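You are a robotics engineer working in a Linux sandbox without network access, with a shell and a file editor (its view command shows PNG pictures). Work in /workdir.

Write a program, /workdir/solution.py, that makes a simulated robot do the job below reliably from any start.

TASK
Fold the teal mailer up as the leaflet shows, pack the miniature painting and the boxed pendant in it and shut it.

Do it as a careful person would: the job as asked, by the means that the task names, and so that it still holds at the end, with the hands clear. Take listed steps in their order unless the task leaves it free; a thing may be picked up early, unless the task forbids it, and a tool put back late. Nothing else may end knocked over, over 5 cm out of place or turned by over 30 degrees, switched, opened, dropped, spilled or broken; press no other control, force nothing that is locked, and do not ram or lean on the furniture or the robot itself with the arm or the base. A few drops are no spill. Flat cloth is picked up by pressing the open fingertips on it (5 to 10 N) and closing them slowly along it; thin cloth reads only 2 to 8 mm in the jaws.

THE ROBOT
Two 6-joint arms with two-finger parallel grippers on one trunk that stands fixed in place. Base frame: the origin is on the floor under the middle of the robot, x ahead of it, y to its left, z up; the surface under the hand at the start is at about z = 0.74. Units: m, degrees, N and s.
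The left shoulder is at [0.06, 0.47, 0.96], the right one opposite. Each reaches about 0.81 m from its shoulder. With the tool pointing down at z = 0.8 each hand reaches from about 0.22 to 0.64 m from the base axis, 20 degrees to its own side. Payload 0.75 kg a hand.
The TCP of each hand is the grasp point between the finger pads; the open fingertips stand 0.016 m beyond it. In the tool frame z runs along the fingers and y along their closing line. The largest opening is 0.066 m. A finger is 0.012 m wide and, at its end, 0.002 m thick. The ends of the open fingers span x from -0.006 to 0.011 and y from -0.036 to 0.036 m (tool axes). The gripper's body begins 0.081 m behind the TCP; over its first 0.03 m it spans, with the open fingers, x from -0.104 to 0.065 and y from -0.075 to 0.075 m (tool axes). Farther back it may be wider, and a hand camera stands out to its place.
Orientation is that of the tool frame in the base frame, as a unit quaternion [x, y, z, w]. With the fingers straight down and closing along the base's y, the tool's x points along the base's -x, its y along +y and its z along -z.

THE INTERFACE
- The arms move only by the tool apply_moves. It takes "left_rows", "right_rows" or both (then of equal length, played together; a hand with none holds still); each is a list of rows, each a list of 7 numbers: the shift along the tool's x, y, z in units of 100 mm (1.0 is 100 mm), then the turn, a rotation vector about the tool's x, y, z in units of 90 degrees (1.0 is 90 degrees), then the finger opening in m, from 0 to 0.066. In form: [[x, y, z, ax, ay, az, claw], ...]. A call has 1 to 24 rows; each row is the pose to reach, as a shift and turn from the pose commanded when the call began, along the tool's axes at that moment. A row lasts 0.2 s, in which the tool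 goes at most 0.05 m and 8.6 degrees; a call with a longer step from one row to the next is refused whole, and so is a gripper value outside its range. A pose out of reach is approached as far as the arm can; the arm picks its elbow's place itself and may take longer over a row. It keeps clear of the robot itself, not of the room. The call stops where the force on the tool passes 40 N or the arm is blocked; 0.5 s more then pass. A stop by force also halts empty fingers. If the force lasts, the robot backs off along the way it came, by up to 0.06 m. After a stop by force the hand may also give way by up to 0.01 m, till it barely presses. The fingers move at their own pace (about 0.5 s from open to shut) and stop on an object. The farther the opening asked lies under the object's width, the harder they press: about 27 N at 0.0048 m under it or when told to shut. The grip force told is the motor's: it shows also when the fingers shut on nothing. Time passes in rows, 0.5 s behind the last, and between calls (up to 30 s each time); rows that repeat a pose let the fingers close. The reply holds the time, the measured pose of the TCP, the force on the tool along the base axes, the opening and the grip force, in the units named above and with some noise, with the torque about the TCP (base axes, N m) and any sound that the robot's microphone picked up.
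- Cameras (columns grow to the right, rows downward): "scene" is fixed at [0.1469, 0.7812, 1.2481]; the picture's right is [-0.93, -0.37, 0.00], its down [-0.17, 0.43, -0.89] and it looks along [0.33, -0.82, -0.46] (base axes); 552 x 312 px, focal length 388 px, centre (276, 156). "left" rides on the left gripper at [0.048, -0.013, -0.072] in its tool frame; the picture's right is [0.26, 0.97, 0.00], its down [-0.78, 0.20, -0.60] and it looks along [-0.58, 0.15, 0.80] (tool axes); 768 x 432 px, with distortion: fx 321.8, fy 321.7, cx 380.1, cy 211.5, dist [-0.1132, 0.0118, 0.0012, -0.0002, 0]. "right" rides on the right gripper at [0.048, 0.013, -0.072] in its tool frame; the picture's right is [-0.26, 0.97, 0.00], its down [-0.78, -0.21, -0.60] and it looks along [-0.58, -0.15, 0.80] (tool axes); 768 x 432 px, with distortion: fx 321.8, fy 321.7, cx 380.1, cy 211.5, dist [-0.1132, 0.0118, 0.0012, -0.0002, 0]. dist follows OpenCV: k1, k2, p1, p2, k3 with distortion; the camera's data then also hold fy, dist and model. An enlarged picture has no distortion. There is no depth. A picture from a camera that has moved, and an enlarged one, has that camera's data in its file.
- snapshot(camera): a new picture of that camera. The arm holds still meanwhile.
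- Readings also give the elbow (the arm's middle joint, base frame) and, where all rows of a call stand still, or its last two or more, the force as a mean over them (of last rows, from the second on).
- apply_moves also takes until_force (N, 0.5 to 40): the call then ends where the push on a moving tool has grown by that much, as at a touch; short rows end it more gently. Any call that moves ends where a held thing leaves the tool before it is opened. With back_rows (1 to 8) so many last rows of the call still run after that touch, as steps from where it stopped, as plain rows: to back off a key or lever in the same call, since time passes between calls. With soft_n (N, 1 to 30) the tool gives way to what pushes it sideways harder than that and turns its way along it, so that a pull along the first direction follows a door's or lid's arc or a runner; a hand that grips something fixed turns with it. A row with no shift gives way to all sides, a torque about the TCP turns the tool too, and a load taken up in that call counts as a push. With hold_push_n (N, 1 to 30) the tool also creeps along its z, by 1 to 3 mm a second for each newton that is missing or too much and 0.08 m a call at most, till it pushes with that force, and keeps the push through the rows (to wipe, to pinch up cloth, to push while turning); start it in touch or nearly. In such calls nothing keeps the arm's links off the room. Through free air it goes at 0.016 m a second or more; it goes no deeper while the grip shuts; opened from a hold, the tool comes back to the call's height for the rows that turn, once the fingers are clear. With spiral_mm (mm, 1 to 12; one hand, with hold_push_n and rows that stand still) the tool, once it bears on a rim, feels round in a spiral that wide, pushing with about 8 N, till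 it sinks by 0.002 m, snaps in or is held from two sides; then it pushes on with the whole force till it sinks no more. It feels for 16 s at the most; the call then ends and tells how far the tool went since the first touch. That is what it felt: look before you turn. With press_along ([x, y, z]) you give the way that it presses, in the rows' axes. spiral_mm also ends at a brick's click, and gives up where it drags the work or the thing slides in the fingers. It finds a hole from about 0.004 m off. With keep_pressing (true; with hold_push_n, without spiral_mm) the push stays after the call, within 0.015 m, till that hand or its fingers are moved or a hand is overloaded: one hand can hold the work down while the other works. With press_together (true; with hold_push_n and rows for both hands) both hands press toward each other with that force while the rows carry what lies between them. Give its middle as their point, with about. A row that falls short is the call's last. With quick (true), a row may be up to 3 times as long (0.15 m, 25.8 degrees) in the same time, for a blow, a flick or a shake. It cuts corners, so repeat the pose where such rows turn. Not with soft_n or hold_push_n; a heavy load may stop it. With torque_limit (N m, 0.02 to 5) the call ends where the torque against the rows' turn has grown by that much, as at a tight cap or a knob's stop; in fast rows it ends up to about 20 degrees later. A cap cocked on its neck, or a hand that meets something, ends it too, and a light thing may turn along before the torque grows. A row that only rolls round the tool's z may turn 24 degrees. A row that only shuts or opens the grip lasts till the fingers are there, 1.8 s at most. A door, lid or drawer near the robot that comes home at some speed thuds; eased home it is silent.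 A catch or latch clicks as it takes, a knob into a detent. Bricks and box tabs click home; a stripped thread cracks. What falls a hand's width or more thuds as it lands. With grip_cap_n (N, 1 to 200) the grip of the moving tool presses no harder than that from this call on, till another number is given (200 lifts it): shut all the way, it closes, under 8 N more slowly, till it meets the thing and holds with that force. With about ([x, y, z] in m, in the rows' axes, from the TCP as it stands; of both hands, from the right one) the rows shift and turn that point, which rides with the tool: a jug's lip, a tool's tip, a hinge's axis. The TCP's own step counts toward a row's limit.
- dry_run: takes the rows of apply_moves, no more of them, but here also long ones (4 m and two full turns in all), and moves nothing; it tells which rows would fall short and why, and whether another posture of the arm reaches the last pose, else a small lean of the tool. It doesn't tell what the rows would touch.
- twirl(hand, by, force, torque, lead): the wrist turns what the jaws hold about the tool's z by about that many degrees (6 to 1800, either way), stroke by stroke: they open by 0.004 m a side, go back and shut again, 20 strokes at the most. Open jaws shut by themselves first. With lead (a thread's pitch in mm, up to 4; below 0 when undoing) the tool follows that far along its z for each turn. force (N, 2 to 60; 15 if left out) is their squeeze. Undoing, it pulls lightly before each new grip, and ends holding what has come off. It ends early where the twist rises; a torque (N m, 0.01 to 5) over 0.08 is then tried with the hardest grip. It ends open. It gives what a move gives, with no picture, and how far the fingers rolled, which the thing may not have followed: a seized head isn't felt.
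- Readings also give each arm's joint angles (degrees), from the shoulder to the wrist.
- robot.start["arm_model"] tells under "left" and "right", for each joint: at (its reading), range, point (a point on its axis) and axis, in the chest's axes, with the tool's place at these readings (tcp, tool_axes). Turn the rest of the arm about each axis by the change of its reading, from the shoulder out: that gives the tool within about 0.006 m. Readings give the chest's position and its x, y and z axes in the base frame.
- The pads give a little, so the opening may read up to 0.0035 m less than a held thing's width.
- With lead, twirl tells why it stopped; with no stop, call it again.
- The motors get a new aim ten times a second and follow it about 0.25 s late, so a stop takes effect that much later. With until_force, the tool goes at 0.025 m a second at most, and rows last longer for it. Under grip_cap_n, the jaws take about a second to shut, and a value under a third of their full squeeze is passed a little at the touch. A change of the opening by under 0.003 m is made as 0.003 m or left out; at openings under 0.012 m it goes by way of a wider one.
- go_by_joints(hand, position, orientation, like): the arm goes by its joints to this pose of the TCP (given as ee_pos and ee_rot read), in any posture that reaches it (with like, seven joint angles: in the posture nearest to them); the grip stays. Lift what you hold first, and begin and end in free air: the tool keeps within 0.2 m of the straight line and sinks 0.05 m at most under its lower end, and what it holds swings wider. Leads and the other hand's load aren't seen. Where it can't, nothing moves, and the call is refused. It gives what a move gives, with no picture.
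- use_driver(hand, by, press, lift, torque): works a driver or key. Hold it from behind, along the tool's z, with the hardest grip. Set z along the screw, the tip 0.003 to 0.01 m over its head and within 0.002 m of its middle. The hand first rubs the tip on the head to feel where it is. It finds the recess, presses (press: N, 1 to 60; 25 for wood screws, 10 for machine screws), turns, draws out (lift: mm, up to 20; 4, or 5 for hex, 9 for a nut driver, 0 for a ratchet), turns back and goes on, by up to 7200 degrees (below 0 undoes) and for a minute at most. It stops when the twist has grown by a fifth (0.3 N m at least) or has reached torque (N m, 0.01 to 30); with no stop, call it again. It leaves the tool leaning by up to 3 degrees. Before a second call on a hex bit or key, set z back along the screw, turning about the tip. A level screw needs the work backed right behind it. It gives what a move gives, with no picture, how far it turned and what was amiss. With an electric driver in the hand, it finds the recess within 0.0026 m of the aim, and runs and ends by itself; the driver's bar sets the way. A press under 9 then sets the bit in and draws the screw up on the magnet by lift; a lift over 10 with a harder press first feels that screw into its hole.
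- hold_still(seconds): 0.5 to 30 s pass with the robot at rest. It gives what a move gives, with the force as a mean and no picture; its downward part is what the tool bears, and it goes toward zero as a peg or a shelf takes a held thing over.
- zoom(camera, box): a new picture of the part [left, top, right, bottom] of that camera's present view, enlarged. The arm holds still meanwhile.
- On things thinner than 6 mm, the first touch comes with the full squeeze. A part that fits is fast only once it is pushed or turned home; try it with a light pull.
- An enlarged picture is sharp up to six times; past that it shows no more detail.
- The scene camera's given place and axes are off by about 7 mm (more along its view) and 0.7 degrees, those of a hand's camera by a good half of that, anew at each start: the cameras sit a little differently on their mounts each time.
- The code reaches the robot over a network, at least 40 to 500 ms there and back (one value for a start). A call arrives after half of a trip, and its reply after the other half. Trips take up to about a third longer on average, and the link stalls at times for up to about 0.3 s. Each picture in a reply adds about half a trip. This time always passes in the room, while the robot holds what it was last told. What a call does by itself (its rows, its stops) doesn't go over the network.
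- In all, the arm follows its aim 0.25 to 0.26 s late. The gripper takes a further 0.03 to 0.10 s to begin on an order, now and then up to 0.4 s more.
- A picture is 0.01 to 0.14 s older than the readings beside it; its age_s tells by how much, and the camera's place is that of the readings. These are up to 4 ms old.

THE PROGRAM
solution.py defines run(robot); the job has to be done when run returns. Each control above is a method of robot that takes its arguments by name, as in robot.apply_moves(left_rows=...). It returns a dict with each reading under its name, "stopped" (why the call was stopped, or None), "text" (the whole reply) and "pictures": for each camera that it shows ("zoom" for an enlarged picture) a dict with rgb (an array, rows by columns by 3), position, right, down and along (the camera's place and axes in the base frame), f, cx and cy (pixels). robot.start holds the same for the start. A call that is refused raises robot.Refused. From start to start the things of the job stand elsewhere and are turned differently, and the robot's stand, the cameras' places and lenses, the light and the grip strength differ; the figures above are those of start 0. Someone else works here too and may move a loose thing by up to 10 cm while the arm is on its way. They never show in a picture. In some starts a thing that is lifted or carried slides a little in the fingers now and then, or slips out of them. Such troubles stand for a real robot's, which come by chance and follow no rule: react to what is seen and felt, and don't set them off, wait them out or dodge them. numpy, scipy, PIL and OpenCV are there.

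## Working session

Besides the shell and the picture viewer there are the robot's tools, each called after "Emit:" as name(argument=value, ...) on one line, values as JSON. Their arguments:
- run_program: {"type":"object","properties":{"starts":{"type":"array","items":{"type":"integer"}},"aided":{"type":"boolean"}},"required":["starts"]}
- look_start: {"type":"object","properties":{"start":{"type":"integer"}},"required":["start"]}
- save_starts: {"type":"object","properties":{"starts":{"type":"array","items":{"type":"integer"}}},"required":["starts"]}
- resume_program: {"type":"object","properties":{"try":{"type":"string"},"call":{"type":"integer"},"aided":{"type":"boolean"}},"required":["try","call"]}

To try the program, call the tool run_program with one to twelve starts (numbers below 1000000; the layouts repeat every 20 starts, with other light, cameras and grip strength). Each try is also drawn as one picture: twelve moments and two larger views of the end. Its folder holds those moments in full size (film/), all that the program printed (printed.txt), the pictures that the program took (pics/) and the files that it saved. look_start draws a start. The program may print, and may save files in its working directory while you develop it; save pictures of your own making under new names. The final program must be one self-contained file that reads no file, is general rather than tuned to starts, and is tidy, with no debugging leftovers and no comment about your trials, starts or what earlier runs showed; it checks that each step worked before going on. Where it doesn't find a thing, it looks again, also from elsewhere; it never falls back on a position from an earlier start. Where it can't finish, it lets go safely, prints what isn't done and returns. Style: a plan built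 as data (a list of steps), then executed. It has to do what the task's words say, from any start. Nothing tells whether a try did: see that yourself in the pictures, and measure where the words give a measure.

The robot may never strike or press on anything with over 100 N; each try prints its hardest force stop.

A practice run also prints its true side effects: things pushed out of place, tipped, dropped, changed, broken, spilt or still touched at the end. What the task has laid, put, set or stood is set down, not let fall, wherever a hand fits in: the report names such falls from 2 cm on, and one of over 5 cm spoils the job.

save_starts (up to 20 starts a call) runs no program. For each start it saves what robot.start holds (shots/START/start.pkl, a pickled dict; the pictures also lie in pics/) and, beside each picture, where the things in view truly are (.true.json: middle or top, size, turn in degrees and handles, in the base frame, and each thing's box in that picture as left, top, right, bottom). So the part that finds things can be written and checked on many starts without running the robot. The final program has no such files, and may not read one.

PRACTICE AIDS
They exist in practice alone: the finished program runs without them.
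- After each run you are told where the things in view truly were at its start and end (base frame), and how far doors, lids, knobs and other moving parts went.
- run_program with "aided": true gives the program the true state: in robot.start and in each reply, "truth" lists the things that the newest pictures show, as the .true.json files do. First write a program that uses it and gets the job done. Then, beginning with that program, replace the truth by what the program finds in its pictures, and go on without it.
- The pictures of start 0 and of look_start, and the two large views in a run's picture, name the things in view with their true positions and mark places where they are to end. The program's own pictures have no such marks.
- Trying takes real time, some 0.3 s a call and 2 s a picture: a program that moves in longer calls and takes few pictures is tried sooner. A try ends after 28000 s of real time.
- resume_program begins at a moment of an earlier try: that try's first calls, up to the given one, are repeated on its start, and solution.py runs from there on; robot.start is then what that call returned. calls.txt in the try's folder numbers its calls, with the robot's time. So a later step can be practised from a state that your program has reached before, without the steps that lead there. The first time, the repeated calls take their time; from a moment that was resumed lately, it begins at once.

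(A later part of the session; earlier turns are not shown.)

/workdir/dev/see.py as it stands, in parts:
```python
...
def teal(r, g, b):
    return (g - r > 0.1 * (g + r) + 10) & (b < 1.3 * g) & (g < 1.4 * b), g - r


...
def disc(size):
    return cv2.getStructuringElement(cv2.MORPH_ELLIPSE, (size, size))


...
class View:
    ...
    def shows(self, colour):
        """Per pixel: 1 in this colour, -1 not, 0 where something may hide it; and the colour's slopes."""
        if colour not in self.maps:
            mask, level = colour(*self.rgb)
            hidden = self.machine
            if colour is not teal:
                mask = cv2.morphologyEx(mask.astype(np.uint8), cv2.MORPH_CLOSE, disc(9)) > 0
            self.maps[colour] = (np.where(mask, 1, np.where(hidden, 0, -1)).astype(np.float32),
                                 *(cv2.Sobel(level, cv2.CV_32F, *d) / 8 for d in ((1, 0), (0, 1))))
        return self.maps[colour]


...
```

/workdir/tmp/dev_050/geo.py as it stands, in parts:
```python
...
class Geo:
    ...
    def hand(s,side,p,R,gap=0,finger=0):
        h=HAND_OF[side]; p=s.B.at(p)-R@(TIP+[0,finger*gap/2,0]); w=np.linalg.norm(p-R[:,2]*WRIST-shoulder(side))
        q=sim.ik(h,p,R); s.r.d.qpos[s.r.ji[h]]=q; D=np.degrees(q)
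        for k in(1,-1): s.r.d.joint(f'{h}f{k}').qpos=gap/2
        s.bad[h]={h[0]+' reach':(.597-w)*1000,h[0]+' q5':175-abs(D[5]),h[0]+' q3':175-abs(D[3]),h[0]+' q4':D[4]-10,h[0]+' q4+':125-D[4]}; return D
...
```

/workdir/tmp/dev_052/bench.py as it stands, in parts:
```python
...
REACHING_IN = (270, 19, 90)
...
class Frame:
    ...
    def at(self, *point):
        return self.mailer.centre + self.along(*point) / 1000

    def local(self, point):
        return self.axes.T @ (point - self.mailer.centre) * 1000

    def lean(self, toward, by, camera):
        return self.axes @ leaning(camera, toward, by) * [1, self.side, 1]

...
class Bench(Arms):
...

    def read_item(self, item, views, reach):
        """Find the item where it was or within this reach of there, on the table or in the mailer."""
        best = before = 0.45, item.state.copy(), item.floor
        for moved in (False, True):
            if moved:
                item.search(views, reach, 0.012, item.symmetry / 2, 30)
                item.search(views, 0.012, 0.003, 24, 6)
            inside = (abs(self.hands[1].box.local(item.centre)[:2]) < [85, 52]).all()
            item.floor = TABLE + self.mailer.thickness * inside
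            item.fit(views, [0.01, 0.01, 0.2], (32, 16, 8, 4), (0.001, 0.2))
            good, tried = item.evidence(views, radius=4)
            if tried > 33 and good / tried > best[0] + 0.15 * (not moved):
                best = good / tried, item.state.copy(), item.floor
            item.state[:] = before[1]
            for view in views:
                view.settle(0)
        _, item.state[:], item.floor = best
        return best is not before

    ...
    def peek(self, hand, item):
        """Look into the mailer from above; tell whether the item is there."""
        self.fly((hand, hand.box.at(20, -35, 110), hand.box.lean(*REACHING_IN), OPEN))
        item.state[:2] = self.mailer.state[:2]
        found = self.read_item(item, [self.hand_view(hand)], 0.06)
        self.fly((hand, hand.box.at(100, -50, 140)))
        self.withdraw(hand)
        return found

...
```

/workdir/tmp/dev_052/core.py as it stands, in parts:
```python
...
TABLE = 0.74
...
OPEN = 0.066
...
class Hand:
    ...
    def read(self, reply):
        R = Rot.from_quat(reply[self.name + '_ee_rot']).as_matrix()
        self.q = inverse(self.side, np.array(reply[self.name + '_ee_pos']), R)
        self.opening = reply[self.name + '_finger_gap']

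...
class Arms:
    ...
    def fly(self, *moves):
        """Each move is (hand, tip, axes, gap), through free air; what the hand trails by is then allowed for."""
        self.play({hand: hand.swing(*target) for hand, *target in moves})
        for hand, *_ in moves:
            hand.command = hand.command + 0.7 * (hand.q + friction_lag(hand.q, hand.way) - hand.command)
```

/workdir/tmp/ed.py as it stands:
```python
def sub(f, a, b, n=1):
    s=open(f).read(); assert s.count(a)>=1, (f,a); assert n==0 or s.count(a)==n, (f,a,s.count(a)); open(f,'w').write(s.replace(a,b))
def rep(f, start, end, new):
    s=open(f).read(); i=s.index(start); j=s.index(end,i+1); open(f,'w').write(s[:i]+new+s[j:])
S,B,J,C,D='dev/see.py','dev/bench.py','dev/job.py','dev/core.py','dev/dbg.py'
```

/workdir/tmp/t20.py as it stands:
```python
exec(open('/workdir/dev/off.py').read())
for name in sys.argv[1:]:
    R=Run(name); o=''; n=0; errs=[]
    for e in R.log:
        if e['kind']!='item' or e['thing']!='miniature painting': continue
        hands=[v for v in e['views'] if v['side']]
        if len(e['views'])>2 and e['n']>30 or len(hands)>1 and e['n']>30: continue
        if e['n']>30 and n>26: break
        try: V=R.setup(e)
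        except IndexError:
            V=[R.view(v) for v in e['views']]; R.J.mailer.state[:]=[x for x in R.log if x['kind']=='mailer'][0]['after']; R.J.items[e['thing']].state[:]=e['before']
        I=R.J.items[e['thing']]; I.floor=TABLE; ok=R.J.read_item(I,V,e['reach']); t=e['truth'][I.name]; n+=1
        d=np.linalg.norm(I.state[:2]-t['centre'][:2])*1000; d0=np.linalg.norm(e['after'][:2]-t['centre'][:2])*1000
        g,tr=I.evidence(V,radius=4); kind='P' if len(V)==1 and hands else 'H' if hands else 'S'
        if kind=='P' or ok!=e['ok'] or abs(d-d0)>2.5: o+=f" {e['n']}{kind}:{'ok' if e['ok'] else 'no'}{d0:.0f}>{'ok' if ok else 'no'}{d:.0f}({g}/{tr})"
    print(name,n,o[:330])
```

View /workdir/tmp/m.png

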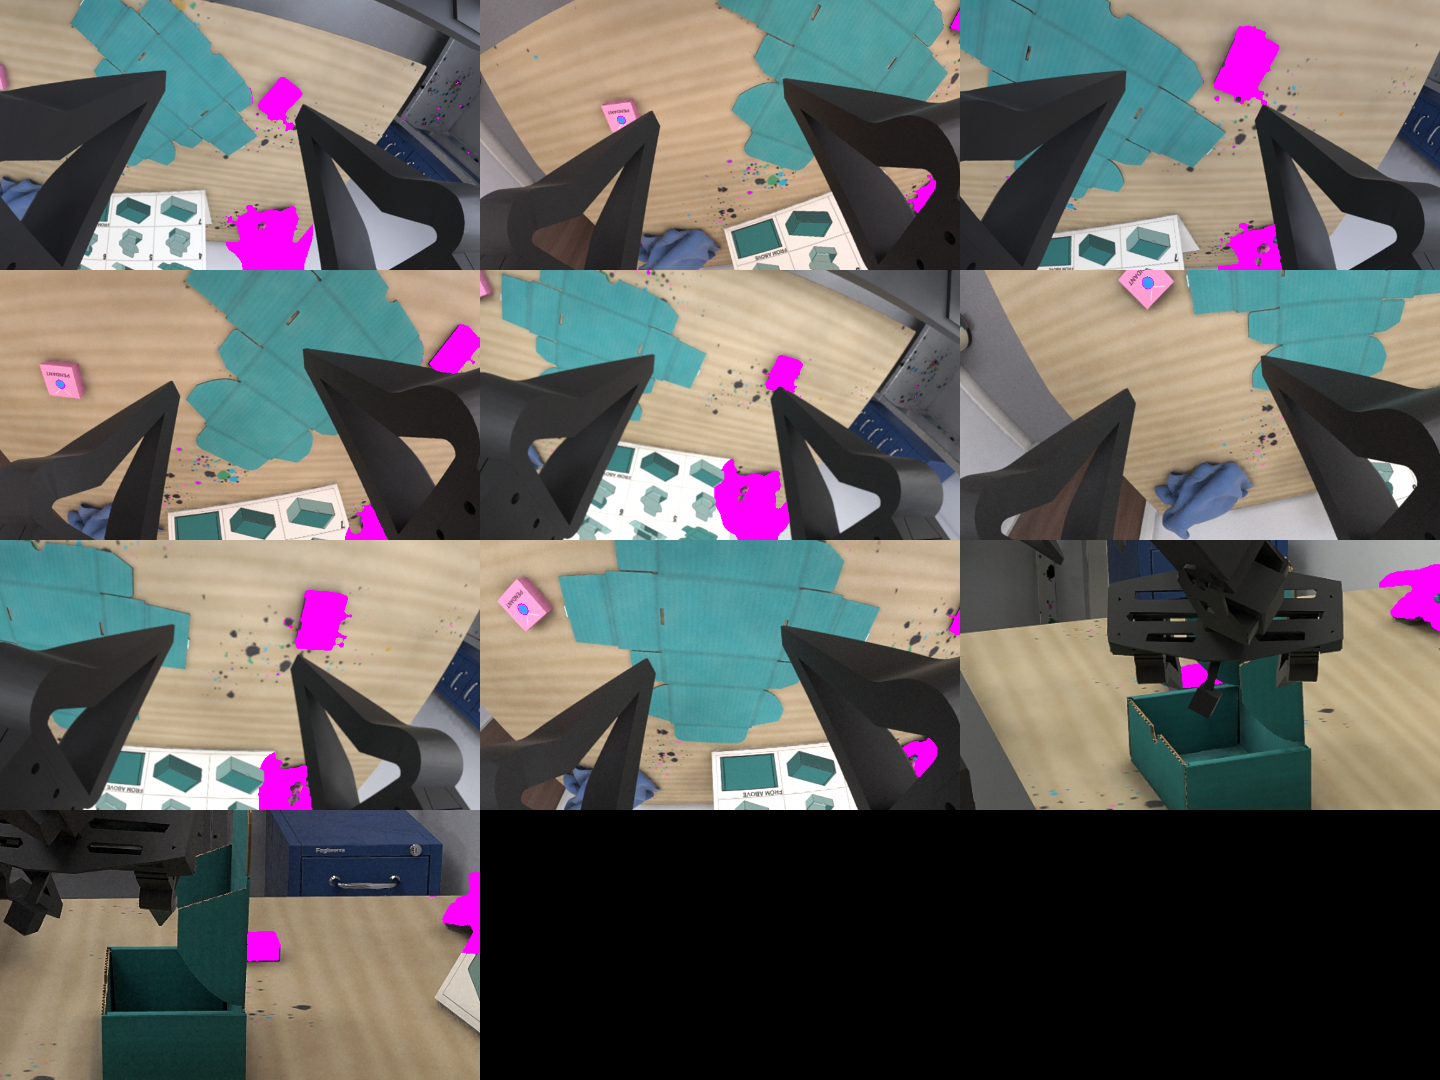

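```bash
cd /workdir; python3 - <<'E'
exec(open('/workdir/tmp/ed.py').read())
sub(S,"""                mask = cv2.morphologyEx(mask.astype(np.uint8), cv2.MORPH_CLOSE, disc(9)) > 0
""","""                mask = cv2.morphologyEx(mask.astype(np.uint8), cv2.MORPH_CLOSE, disc(9)) > 0
                if not self.side:
                    hidden = hidden | (cv2.dilate(np.uint8(teal(*self.rgb)[0]), disc(5)) > 0)
""")
sub(B,"""        self.fly((hand, hand.box.at(20, -35, 110), hand.box.lean(*REACHING_IN), OPEN))
        item.state[:2] = self.mailer.state[:2]
""","""        self.fly((hand, hand.box.at(15, -24, 116), hand.box.lean(*REACHING_IN), OPEN))
        if not self.is_inside(item):
            item.state[:2] = self.mailer.state[:2]
""")
sub(B,"""            inside = (abs(self.hands[1].box.local(item.centre)[:2]) < [85, 52]).all()
            item.floor = TABLE + self.mailer.thickness * inside
""","""            item.floor = TABLE + self.mailer.thickness * self.is_inside(item)
""")
sub(B,"""    def read_item(self""","""    def is_inside(self, item):
        return (abs(self.hands[1].box.local(item.centre)[:2]) < [85, 52]).all()

    def read_item(self""")
E
python3 tmp/t20.py 052_start{19,25} ; echo; awk '/ACT pack the box/{p=1} p{print} /STEP 30/{exit}' runs/052_start16/log.txt | cut -c1-150 | sed -n 7,24p;  awk '/ACT shut/{p=1} p{print}' runs/052_start16/log.txt | grep -v "mv  . \[1[0-9][0-9]\.\|mv  . \[20\|mv  l" | cut -c1-150 | grep "ACT\|LOOK\|-1[01]\.  *61\|TROU" 
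```

```text
052_start19 13  28S:ok3>ok14(12/105) 49S:ok3>ok6(67/85) 310S:ok2>no2(33/33) 534H:no3>ok2(76/121) 570P:ok2>ok2(87/99)
052_start25 10  48S:ok24>ok19(34/130) 320S:no24>ok4(19/35) 553S:no6>ok13(29/51) 580P:ok56>ok4(97/104)

 574  1058   mv  r [316.  84.   6.] e[ 2.  -0.9 -0.2] g66 [365 13 -92] 
 575  1060   mv  r [316.  84.   6.] e[ 1.9 -0.3  0.1] g51 [365 13 -92] 
 576  1061   mv  r [316.  84.  76.] e[ 1.3 -0.9 -2.9] g52 [365 13 -92] 
 577  1063 NOTE ['stopped in row 1 (right hand): the held thing left the tool; the commanded pose is now the measured one']
 577  1063   mv  r [311.  79.  77.] e[0. 0. 0.] g32 [365 13 -92] 
 577  1063 TROUBLE pack the boxed pendant: the boxed pendant slipped out of the fingers
 578  1064   mv  r [311.  79.  77.] e[0.3 0.5 0.3] g12 [365 13 -92] 
 579  1067   mv  r [311.  79.  77.] e[ 0.8 -0.6  0.1] g62 [365 13 -92] 
 580  1069   mv  r [311.  57. 143.] e[-0.4 -2.1 -2.4] g62 [365 13 -92] 
 581  1073   mv  r [219. -39. 170.] e[ 0.1  0.5 -0.9] g65 [365 13 -92] 
 584  1073 LOOK True ['101/107', '271/282', '238/254'] [363.   18.3 -91.2]  off [-2.   5.3  0.8] liw 87/90 llw 98/95
 585  1073 ITEM boxed pendant True ['49/105'] [ 441.8 -298.5   82.6] (array([ 435., -312.,  749.]), -98.0, 0)
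 585  1073 ACT pack the boxed pendant
 586  1079   mv  r [311.  79. 110.] e[ 0.3 -1.4  0.1] g65 [365 13 -92] 
 588  1079 ITEM boxed pendant True ['97/103', '102/105'] [ 438.7 -305.1   82.6] (array([ 435., -312.,  749.]), -98.0, 0)
 589  1080   mv  r [322.  82.  45.] e[ 0.3 -0.1  0.8] g65 [365 13 -92] 
 591  1080 ITEM boxed pendant True ['104/104', '78/94'] [ 438.3 -305.1   82.5] (array([ 435., -312.,  749.]), -98.0, 0)
 592  1082   mv  r [322.  82.  30.] e[ 1.2 -0.7 -0.7] g65 [365 13 -92] 
 630  1140 ACT shut the lid
 635  1153 LOOK True ['317/337', '224/252'] [361.8  10.2 -88.9]  off [-1.2  5.2  1.2] llw 98/94 rlw 98/94
 640  1158 LOOK True ['211/236', '237/253'] [361.4   9.8 -88.9]  off [-1.6  4.8  1.1] liw 87/90 rlw 97/94
 673  1220 LOOK True ['107/111', '185/215', '200/207'] [350.6   7.  -88.2] l=78 tf=104 off [-1.4  5.   0.8] liw 87/90 rlw 97/94
 673  1220 ACT shut the lid
 678  1234 LOOK True ['107/113', '193/200'] [350.7   9.4 -88.1]  off [-1.3  7.4  0.9] tf 103/99 liw 87/90 rlw 97/94
 683  1238 LOOK True ['108/113', '169/176'] [350.7   9.5 -88.1]  off [-1.3  7.5  0.9] tf 102/99 liw 87/90 rlw 97/94
 690  1249   mv  r [  2. -11.  61.] e[-3.8  2.3 11.5] g65 f[ -0.   0. -10.] [353 5 -89] 
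 699  1276 LOOK True ['102/106', '172/233', '209/219'] [350.1   9.4 -88.2] l=78 tf=103 off [-1.9  4.4  0.8] lwt 92/89 liw 87/90 rlw 97/94
 699  1276 ACT shut the lid
 704  1291 LOOK True ['259/270', '168/214'] [350.7   8.5 -88.1]  off [-1.3  3.5  0.9] tf 103/98 lwt 92/89 rlw 97/94
 709  1296 LOOK True ['224/243', '153/197'] [350.9   8.6 -88.2]  off [-1.1  3.6  0.8] tf 102/98 rlw 97/94
 725  1335 LOOK True ['106/114', '179/199', '153/183'] [340.3   8.6 -89. ] l=78 tf=102 off [-1.7  4.6  1. ] lwt 92/89 liw 87/90 riw 87/90 rlw 97/94
 725  1335 ACT shut the lid
 730  1349 LOOK True ['101/108', '154/168'] [340.3  10.6 -88.9]  off [-1.7  6.6  1.1] lwt 92/89 liw 87/90 rlw 97/94
 735  1354 LOOK True ['99/106', '138/152'] [340.3  10.7 -88.9]  off [-1.7  6.7  1.1] lwt 92/89 liw 87/90 rlw 97/94
 742  1365   mv  r [  2. -10.  61.] e[-0.9 -1.4 -0.6] g64 f[ -0.   0. -10.] [343 5 -89] 
 751  1392 LOOK True ['98/103', '177/180', '144/149'] [341.9  10.7 -88.7] l=87 tf=88 off [-2.1  4.7  0.3] lwt 92/89 liw 87/90 llw 96/94 riw 87/90 rlw 
```

```bash
cd /workdir; awk '/ACT crease the back/{p++} p>=1&&p<=2{print}' runs/052_start22/log.txt | cut -c1-150 | head -42; grep -h "PLACES" runs/052_start22/log.txt;  for d in runs/052_*; do echo $d $(grep "STEP 8 " $d/log.txt | cut -c40-100) $(awk '/ACT crease the back/{p=1} /STEP 8 /{exit} p' $d/log.txt | grep -o " bw=[0-9]*" | tr -d '\n'); done
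```

```text
 197   416 ACT crease the back wall
 198   421   mv  l [100.  -0. 110.] e[1.1 3.8 0.9] g0 [341 43 -66] 
 200   430   mv  l [152.  45. 170.] e[0.1 3.  0.3] g64 [341 43 -66] 
 203   430 LOOK True ['305/320', '194/211', '269/276'] [340.6  42.7 -65.8]  off [-0.4 -0.3  0.2]
 204   438   mv  r [120. -10. 120.] e[-0.3 -1.   0.7] g0 [341 43 -66] 
 205   440   mv  r [ 2. -4. 80.] e[1.7 0.2 2. ] g0 [341 43 -66] 
 207   440 LOOK True ['309/323', '184/200'] [339.9  42.1 -65.9]  off [-1.1 -0.9  0.1]
 208   443   mv  r [ 2. -4. 12.] e[0.3 1.2 0.1] g0 [341 43 -66] 
 209   445   mv  r [ 2. -4.  3.] e[1.1 0.2 0.8] g0 [341 43 -66] 
 210   447   mv  r [ 2. -4.  3.] e[1.1 0.5 0.5] g0 f[  0.   0. -22.] [341 43 -66] 
 212   447 LOOK True ['261/273', '134/147'] [339.9  42.4 -65.9]  off [-1.1 -0.6  0.1]
 214   459   mv  l [170. 120. 110.] e[ 0.  -1.7  0.1] g64 [341 43 -66] 
 215   460   mv  l [ 97. 204.  40.] e[1.5 1.4 1.9] g64 [341 43 -66] 
 216   462   mv  l [ 97. 204.   6.] e[ 1.1 -0.5 -0.6] g64 [341 43 -66] 
 217   463   mv  l [ 97. 204.  -1.] e[0.5 0.  1.7] g64 f[ 0.  0. -3.] [341 43 -66] 
 218   466   mv  l [ 95. 197.  -0.] e[-0.5 -0.1  0.7] g66 f[-3. -8. -4.] [341 43 -66] 
 219   467   mv  l [ 95. 196.  19.] e[-0.4 -0.1 -0. ] g66 f[-3. -8.  0.] [341 43 -66] bw=5 llw=3 l=4
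 220   469   mv  l [ 95. 193.  39.] e[-0.8 -1.   0.8] g66 f[-3. -8.  0.] [341 43 -66] bw=10 llw=6 l=9
 221   471   mv  l [ 95. 188.  54.] e[-0.6 -0.7 -0.8] g66 f[-3. -8.  0.] [341 43 -66] bw=13 llw=8 l=12
 222   472   mv  l [ 95. 182.  68.] e[-17.1 -28.9  -2. ] g64 f[-3. -7.  0.] [341 43 -66] 
 223   474   mv  l [ 95. 175.  79.] e[-13.5 -23.7  -2.2] g64 f[-3. -6.  0.] [341 44 -66] 
 225   480   mv  l [100. 208.  28.] e[-2.3  1.4 -0.3] g64 [341 44 -66] 
 226   481   mv  l [130. 205.  70.] e[-3.2  1.3 -0.6] g64 [341 44 -66] 
 228   492   mv  l [152.  46. 170.] e[-1.8 -0.3 -1.4] g64 [341 44 -66] 
 230   492 LOOK True ['259/275', '132/146'] [340.3  43.3 -65.9] bw=1 off [-0.7 -0.7  0.1]
 230   492 ACT crease the back wall
 232   504   mv  l [170. 120. 110.] e[ 0.3 -1.  -0.4] g64 [342 44 -66] 
 233   506   mv  l [ 97. 204.  40.] e[1.4 0.7 2.2] g64 [342 44 -66] 
 234   507   mv  l [ 97. 204.   6.] e[-1.1  0.2  0.2] g64 [342 44 -66] 
 235   508   mv  l [ 97. 204.  -1.] e[ 0.3 -0.7  1.7] g64 f[ 0.  0. -3.] [342 44 -66] 
 236   511   mv  l [ 95. 197.  -0.] e[-0.7 -0.5  1. ] g66 f[-3. -8. -4.] [342 44 -66] 
 237   513   mv  l [ 95. 196.  19.] e[-0.3 -1.1  1.4] g66 f[-3. -8.  0.] [341 44 -66] bw=5 llw=3 l=5
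 238   514   mv  l [ 95. 193.  39.] e[-0.5 -1.1  0.1] g66 f[-3. -8.  0.] [341 44 -66] bw=9 llw=6 l=9
 239   516   mv  l [ 95. 188.  54.] e[-0.6 -1.7 -0.3] g66 f[-3. -8.  0.] [341 44 -66] bw=13 llw=9 l=13
 240   517   mv  l [ 95. 182.  68.] e[-14.  -25.4  -0.6] g64 f[-3. -7.  0.] [341 44 -66] 
 241   519   mv  l [ 95. 175.  79.] e[-11.6 -23.6  -2.7] g64 f[-3. -6.  0.] [341 44 -66] 
 243   525   mv  l [100. 208.  28.] e[-1.8 -0.1 -0.6] g64 [342 44 -66] 
 244   526   mv  l [130. 205.  70.] e[-1.9  0.8 -0.8] g64 [342 44 -66] 
 246   537   mv  l [151.  45. 170.] e[-1.1  0.8 -1.8] g64 [342 44 -66] 
 248   537 LOOK True ['260/276', '134/147'] [340.7  43.6 -65.8] bw=0 off [-1.3 -0.4  0.2]
  24    58 PLACES -1 0.156 {'flat': array([340. ,  40. , -67.1]), 'home': array([355.,   0., -90.])}
runs/052_start12 True x1 [366 -4 -89] bw=6 fw=85 lfe=-7 l=-2 rfe=-7 bw=4 bw=9 bw=13 bw=18 bw=23 bw=6 bw=6
runs/052_start15 True x1 [360 4 -93] bw=6 fw=86 lfe=-10 l=-2 rfe=-10 bw=5 bw=10 bw=13 bw=18 bw=23 bw=6 bw=6
runs/052_start16 True x1 [359 -4 -91] bw=6 fw=84 lfe=-6 l=-2 rfe=-6 bw=4 bw=9 bw=12 bw=18 bw=23 bw=6 bw=6
runs/052_start18 True x1 [361 -5 -89] bw=2 fw=85 lfe=-7 rfe=-7 bw=4 bw=9 bw=13 bw=18 bw=2 bw=2
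runs/052_start19 True x1 [361 3 -91] bw=6 fw=86 lfe=-10 l=-2 rfe=-10 bw=4 bw=9 bw=13 bw=18 bw=24 bw=6 bw=6
runs/052_start22 False x5 [342 45 -66] fw=85 lfe=-8 rfe=-8 bw=5 bw=10 bw=13 bw=1 bw=5 bw=9 bw=13 bw=0 bw=6 bw=10 bw=14 bw=0 bw=6 bw=10 bw=14 bw=1 bw=6 bw=11 bw=14 bw=1
runs/052_start23 True x1 [363 -11 -88] bw=4 fw=85 lfe=-8 rfe=-8 bw=5 bw=10 bw=14 bw=19 bw=4 bw=3
runs/052_start25 True x1 [358 -33 -106] bw=3 fw=84 l=-2 bw=5 bw=10 bw=14 bw=19 bw=3 bw=3
runs/052_start28 True x1 [360 -4 -89] bw=6 fw=84 l=-2 bw=5 bw=9 bw=13 bw=18 bw=23 bw=6 bw=6
runs/052_start30 True x1 [337 29 -66] bw=6 fw=85 lfe=-8 l=-2 rfe=-8 bw=5 bw=9 bw=13 bw=18 bw=23 bw=6 bw=5
runs/052_start37 True x1 [359 11 -90] bw=6 fw=87 lfe=-12 l=-2 rfe=-12 bw=5 bw=9 bw=13 bw=18 bw=24 bw=6 bw=6
runs/052_start7 True x1 [367 -2 -95] bw=6 fw=85 lfe=-7 l=-2 rfe=-7 bw=5 bw=10 bw=14 bw=19 bw=24 bw=6 bw=6
```

```bash
cd /workdir; wc -l dev/*.py; cat dev/core.py
```

```text
    54 dev/aid.py
   290 dev/bench.py
    16 dev/c1.py
   255 dev/core.py
   230 dev/core_046.py
   114 dev/dbg.py
    21 dev/e1.py
    18 dev/e10.py
    20 dev/e11.py
     7 dev/e12.py
    25 dev/e13.py
    21 dev/e14.py
    28 dev/e15.py
    25 dev/e16.py
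    22 dev/e17.py
    19 dev/e18.py
    17 dev/e19.py
    24 dev/e2.py
    12 dev/e20.py
    21 dev/e21.py
    31 dev/e22.py
    36 dev/e23.py
    35 dev/e24.py
    23 dev/e3.py
    19 dev/e4.py
    21 dev/e5.py
    19 dev/e6.py
    20 dev/e7.py
    26 dev/e8.py
    28 dev/e9.py
    50 dev/geo.py
    45 dev/h6.py
   767 dev/job.py
    31 dev/lib0.py
    81 dev/lib1.py
   109 dev/lib2.py
     7 dev/loc.py
    28 dev/off.py
    77 dev/s1.py
    87 dev/s1b.py
   108 dev/s2.py
   178 dev/s3.py
   275 dev/s4.py
   275 dev/s4_ok046.py
   307 dev/see.py
   166 dev/sim.py
    67 dev/vis.py
    16 dev/vt.py
  4171 total
"""Folds a roll-end mailer, packs two things in it and shuts it, with two soft arms and three cameras."""
import re
from collections import namedtuple
from contextlib import suppress
from itertools import product

import cv2
import numpy as np
from scipy.spatial.transform import Rotation as Rot

TABLE = 0.74
SIDE = {'left': -1, 'right': 1}
HAND_OF = {-1: 'left', 1: 'right'}
UPPER, FORE, WRIST, KINK = 0.30585, 0.3, 0.19973, np.radians(11.226)
TIP = np.array([0.0025, 0, 0.016])
STIFFNESS = np.array([70, 280, 350, 50, 100, 20.0])
OPEN = 0.066


class Trouble(Exception):
    """A step cannot go on as planned."""


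def turn(axis, deg):
    axis = np.array(axis, float)
    return Rot.from_rotvec(axis / np.linalg.norm(axis) * np.radians(deg)).as_matrix()


def rot_z(a):
    c, s = np.cos(a), np.sin(a)
    return np.array([[c, -s, 0], [s, c, 0], [0, 0, 1.0]])


def rot_y(a):
    c, s = np.cos(a), np.sin(a)
    return np.array([[c, 0, s], [0, 1.0, 0], [-s, 0, c]])


def yawed(deg):
    return rot_z(np.radians(deg))


def heading(deg):
    return yawed(deg)[:, 0]


def cos(deg):
    return np.cos(np.radians(deg))


def sin(deg):
    return np.sin(np.radians(deg))


def shoulder(side):
    return np.array([0.06, -0.47 * side, 0.96])


def rotation(vector):
    return cv2.Rodrigues(np.array(vector, float))[0]


def chain(side, q, trim=np.zeros(12)):
    """TCP place and axes, and a point and direction for each joint's axis.

    An arm's trim holds six joint offsets, its base's shift and turn, and its camera's shift and turn."""
    q = q + trim[:6]
    s, A = shoulder(side) + trim[6:9], rotation(trim[9:12]) @ rot_z(q[0])
    elbow = s + A @ rot_y(q[1] + KINK)[:, 2] * UPPER
    B = A @ rot_y(q[1] + q[2])
    wrist = elbow + B[:, 2] * FORE
    C = B @ rot_z(q[3])
    R = C @ rot_y(q[4]) @ rot_z(q[5])
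    return (wrist + R[:, 2] * WRIST, R, np.array([s, s, elbow, wrist, wrist, wrist]),
            np.array([A[:, 2], A[:, 1], A[:, 1], B[:, 2], C[:, 1], R[:, 2]]))


def forward(side, q, trim=np.zeros(12)):
    return chain(side, q, trim)[:2]


def inverse(side, p, R, trim=np.zeros(12)):
    base = rotation(trim[9:12])
    w, R = base.T @ (p - R[:, 2] * WRIST - shoulder(side) - trim[6:9]), base.T @ R
    c = (w @ w - UPPER ** 2 - FORE ** 2) / (2 * UPPER * FORE)
    if c > 0.995:
        raise Trouble(f'the {HAND_OF[side]} hand cannot reach {p.round(3)}')
    bend = np.arccos(c)
    q0 = np.arctan2(w[1], w[0])
    q1 = np.arctan2(np.hypot(w[0], w[1]), w[2]) - np.arctan2(FORE * np.sin(bend), UPPER + FORE * c) - KINK
    M = (rot_z(q0) @ rot_y(q1 + bend + KINK)).T @ R
    return np.array([q0, q1, bend + KINK, np.arctan2(M[1, 2], M[0, 2]),
                     np.arccos(np.clip(M[2, 2], -1, 1)), np.arctan2(M[2, 1], -M[2, 0])]) - trim[:6]


def friction_lag(q, way):
    """How far each joint trails its command, by the way (-1 to 1) it last moved."""
    load = 0.7 * np.sin(q[1] + KINK) + 0.3 * np.sin(q[1] + q[2])
    rising = np.array([.2, np.interp(load, [.4, .65, .8, .9], [.45, .3, .12, -.25]),
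                       np.interp(load, [.4, .65, .85], [.4, .5, 1]), .25, .25, .3])
    falling = np.array([-.2, np.interp(load, [.37, .62, .71, .85], [-.52, -1.05, -1.4, -2]),
                        np.interp(load, [.4, .65, .8, .9], [-.5, -.35, -.15, .15]), -.25, -.3, -.3])
    return np.radians((rising + falling) / 2 + (rising - falling) / 2 * way)


class Hand:
    """One soft arm. Goals are true fingertip poses; commands allow for joint offsets, friction and load."""

    def __init__(self, side):
        self.side, self.name = side, HAND_OF[side]
        self.trim = np.zeros(18)
        self.way = np.zeros(6)
        self.finger = 0         # the fingertip that goals refer to: -1 or 1 along tool y, 0 for their middle
        self.squeeze = 0.0      # how far the asked opening lies under the expected one
        self.gap = OPEN
        self.load = None        # the thing that it carries

    def read(self, reply):
        R = Rot.from_quat(reply[self.name + '_ee_rot']).as_matrix()
        self.q = inverse(self.side, np.array(reply[self.name + '_ee_pos']), R)
        self.opening = reply[self.name + '_finger_gap']

    def restart(self, command):
        """Take the measured pose as the goal."""
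        self.goal, self.push, self.command = self.pose(), np.zeros(3), command

    def pose(self):
        return forward(self.side, self.q, self.trim)

    def joints(self, p, R):
        return inverse(self.side, p, R, self.trim)

    def lead_with(self, R, way):
        """Refer goals to the fingertip that lies this way at these axes."""
        self.finger = int(np.sign(R[:, 1] @ way))

    def lever(self, gap=None):
        return TIP + [0, self.finger * (self.gap if gap is None else gap) / 2, 0]

    def tip(self):
        p, R = self.pose()
        return p + R @ self.lever()

    def aim(self):
        p, R = self.goal
        return p + R @ self.lever()

    def jacobian(self, q):
        p, R, points, axes = chain(self.side, q)
        return np.cross(axes, p + R @ self.lever() - points)

    def missing_push(self):
        """The further force that would bring the fingertip to its goal."""
        J = self.jacobian(self.q)
        return np.linalg.solve(J.T @ (J / STIFFNESS[:, None]), self.aim() - self.tip())

    def path(self, stops, speed=0.03, spin=6, rest=0):
        """Rows (tip, axes, gap, push) through stops given alike; None keeps a value, but drops a push."""
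        last, rows = (self.aim(), self.goal[1], self.gap, self.push), []
        for stop in stops:
            p0, R0, gap0, push0 = last
            p, R, gap, push = (list(stop) + [None] * 3)[:4]
            last = p, R, gap, push = (p0 if p is None else np.array(p, float), R0 if R is None else R,
                                      gap0 if gap is None else gap, np.zeros(3) if push is None else np.array(push, float))
            twist = Rot.from_matrix(R0.T @ R).as_rotvec()
            n = max(1, int(np.ceil(max(np.linalg.norm(p - p0) / speed, np.degrees(np.linalg.norm(twist)) / spin,
                                       np.linalg.norm((push - push0) * [1, 1, .25]) / 1.3))))
            rows += [(p0 + (p - p0) * t, R0 @ rotation(twist * t), gap0 + (gap - gap0) * t,
                      push0 + (push - push0) * t) for t in np.arange(1, n + 1) / n]
        return rows + rows[-1:] * rest

    def swing(self, p=None, R=None, gap=None):
        """Like path, through free air, turning the way that the joints allow."""
        p0 = self.aim()
        p, R, gap = p0 if p is None else p, self.goal[1] if R is None else R, self.gap if gap is None else gap
        qa, qb = self.joints(*self.goal), self.joints(p - R @ self.lever(gap), R)
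        n = 1 + int(max(np.degrees(np.abs(qb - qa)[[0, 3, 4, 5]]).max() / 6, np.linalg.norm(p - p0) / 0.03))
        return self.path([(p0 + (p - p0) * t, forward(self.side, qa + (qb - qa) * t, self.trim)[1],
                           self.gap + (gap - self.gap) * t) for t in np.arange(1, n + 1) / n], 0.035, 7)

    def states(self, rows):
        out, way = [], self.way
        before = self.joints(*self.goal)
        for p, R, gap, push in rows:
            goal = (p - R @ self.lever(gap), R)
            q = self.joints(*goal)
            way, before = np.clip(way + np.degrees(q - before) / 0.15, -1, 1), q
            out.append((q + friction_lag(q, way) + self.jacobian(q) @ push / STIFFNESS, gap, way, goal, push))
        return out

    def rows(self, states):
        origin, axes = forward(self.side, self.command)
        out = []
        for command, gap, *_ in states:
            p, R = forward(self.side, command)
            out.append([*map(float, axes.T @ (p - origin) * 10),
                        *map(float, Rot.from_matrix(axes.T @ R).as_rotvec() / (np.pi / 2)),
                        float(np.clip(gap - self.squeeze, 0, OPEN))])
        return out


class Arms:
    """Plays fingertip paths on one hand or both."""

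    def __init__(self, robot):
        self.robot = robot
        self.hands = {side: Hand(side) for side in HAND_OF}
        self.clicks = 0
        self.take(robot.start)
        for hand in self.hands.values():
            hand.restart(hand.q)

    def take(self, reply):
        self.clicks += len(re.findall(r'^heard:.*click', reply.get('text', ''), re.M))
        for hand in self.hands.values():
            if hand.name + '_ee_pos' in reply:
                hand.read(reply)
        return reply

    def dwell(self, seconds):
        self.take(self.robot.hold_still(seconds=seconds))

    def play(self, paths, **options):
        n = max(map(len, paths.values()))
        states = {hand: hand.states(rows + rows[-1:] * (n - len(rows))) for hand, rows in paths.items()}
        i = stops = 0
        while i < n:
            rows = {hand.name + '_rows': hand.rows(s[i:i + 24]) for hand, s in states.items()}
            reply = self.take(self.robot.apply_moves(**rows, **options))
            why = str(reply['stopped'] or '')
            i = min(n, i + (int(re.search(r'row (\d+)', why)[1]) if 'left the tool' in why else 24))
            for hand, s in states.items():
                hand.command, hand.gap, hand.way, hand.goal, hand.push = s[i - 1]
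                if why:
                    hand.command = hand.q
                if hand.load and hand.opening < hand.load.width - 0.01:
                    hand.load.state[:2] = hand.tip()[:2]
                    why, hand.load = f'the {hand.load.name} slipped out of the fingers', None
            if why and 'left the tool' not in why or 'out of reach' in reply['text']:
                for hand in self.hands.values():
                    if why and hand in states or re.search(rf'{hand.name} hand(\)| out of reach)', reply['text']):
                        hand.restart(hand.q)
                raise Trouble(why or 'a pose was out of reach')
            i -= bool(why) and i == n and stops < 3
            stops += bool(why)

    def go(self, hand, *stops, speed=0.03, spin=6, rest=0, **options):
        self.play({hand: hand.path(stops, speed, spin, rest)}, **options)

    def fly(self, *moves):
        """Each move is (hand, tip, axes, gap), through free air; what the hand trails by is then allowed for."""
        self.play({hand: hand.swing(*target) for hand, *target in moves})
        for hand, *_ in moves:
            hand.command = hand.command + 0.7 * (hand.q + friction_lag(hand.q, hand.way) - hand.command)
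```

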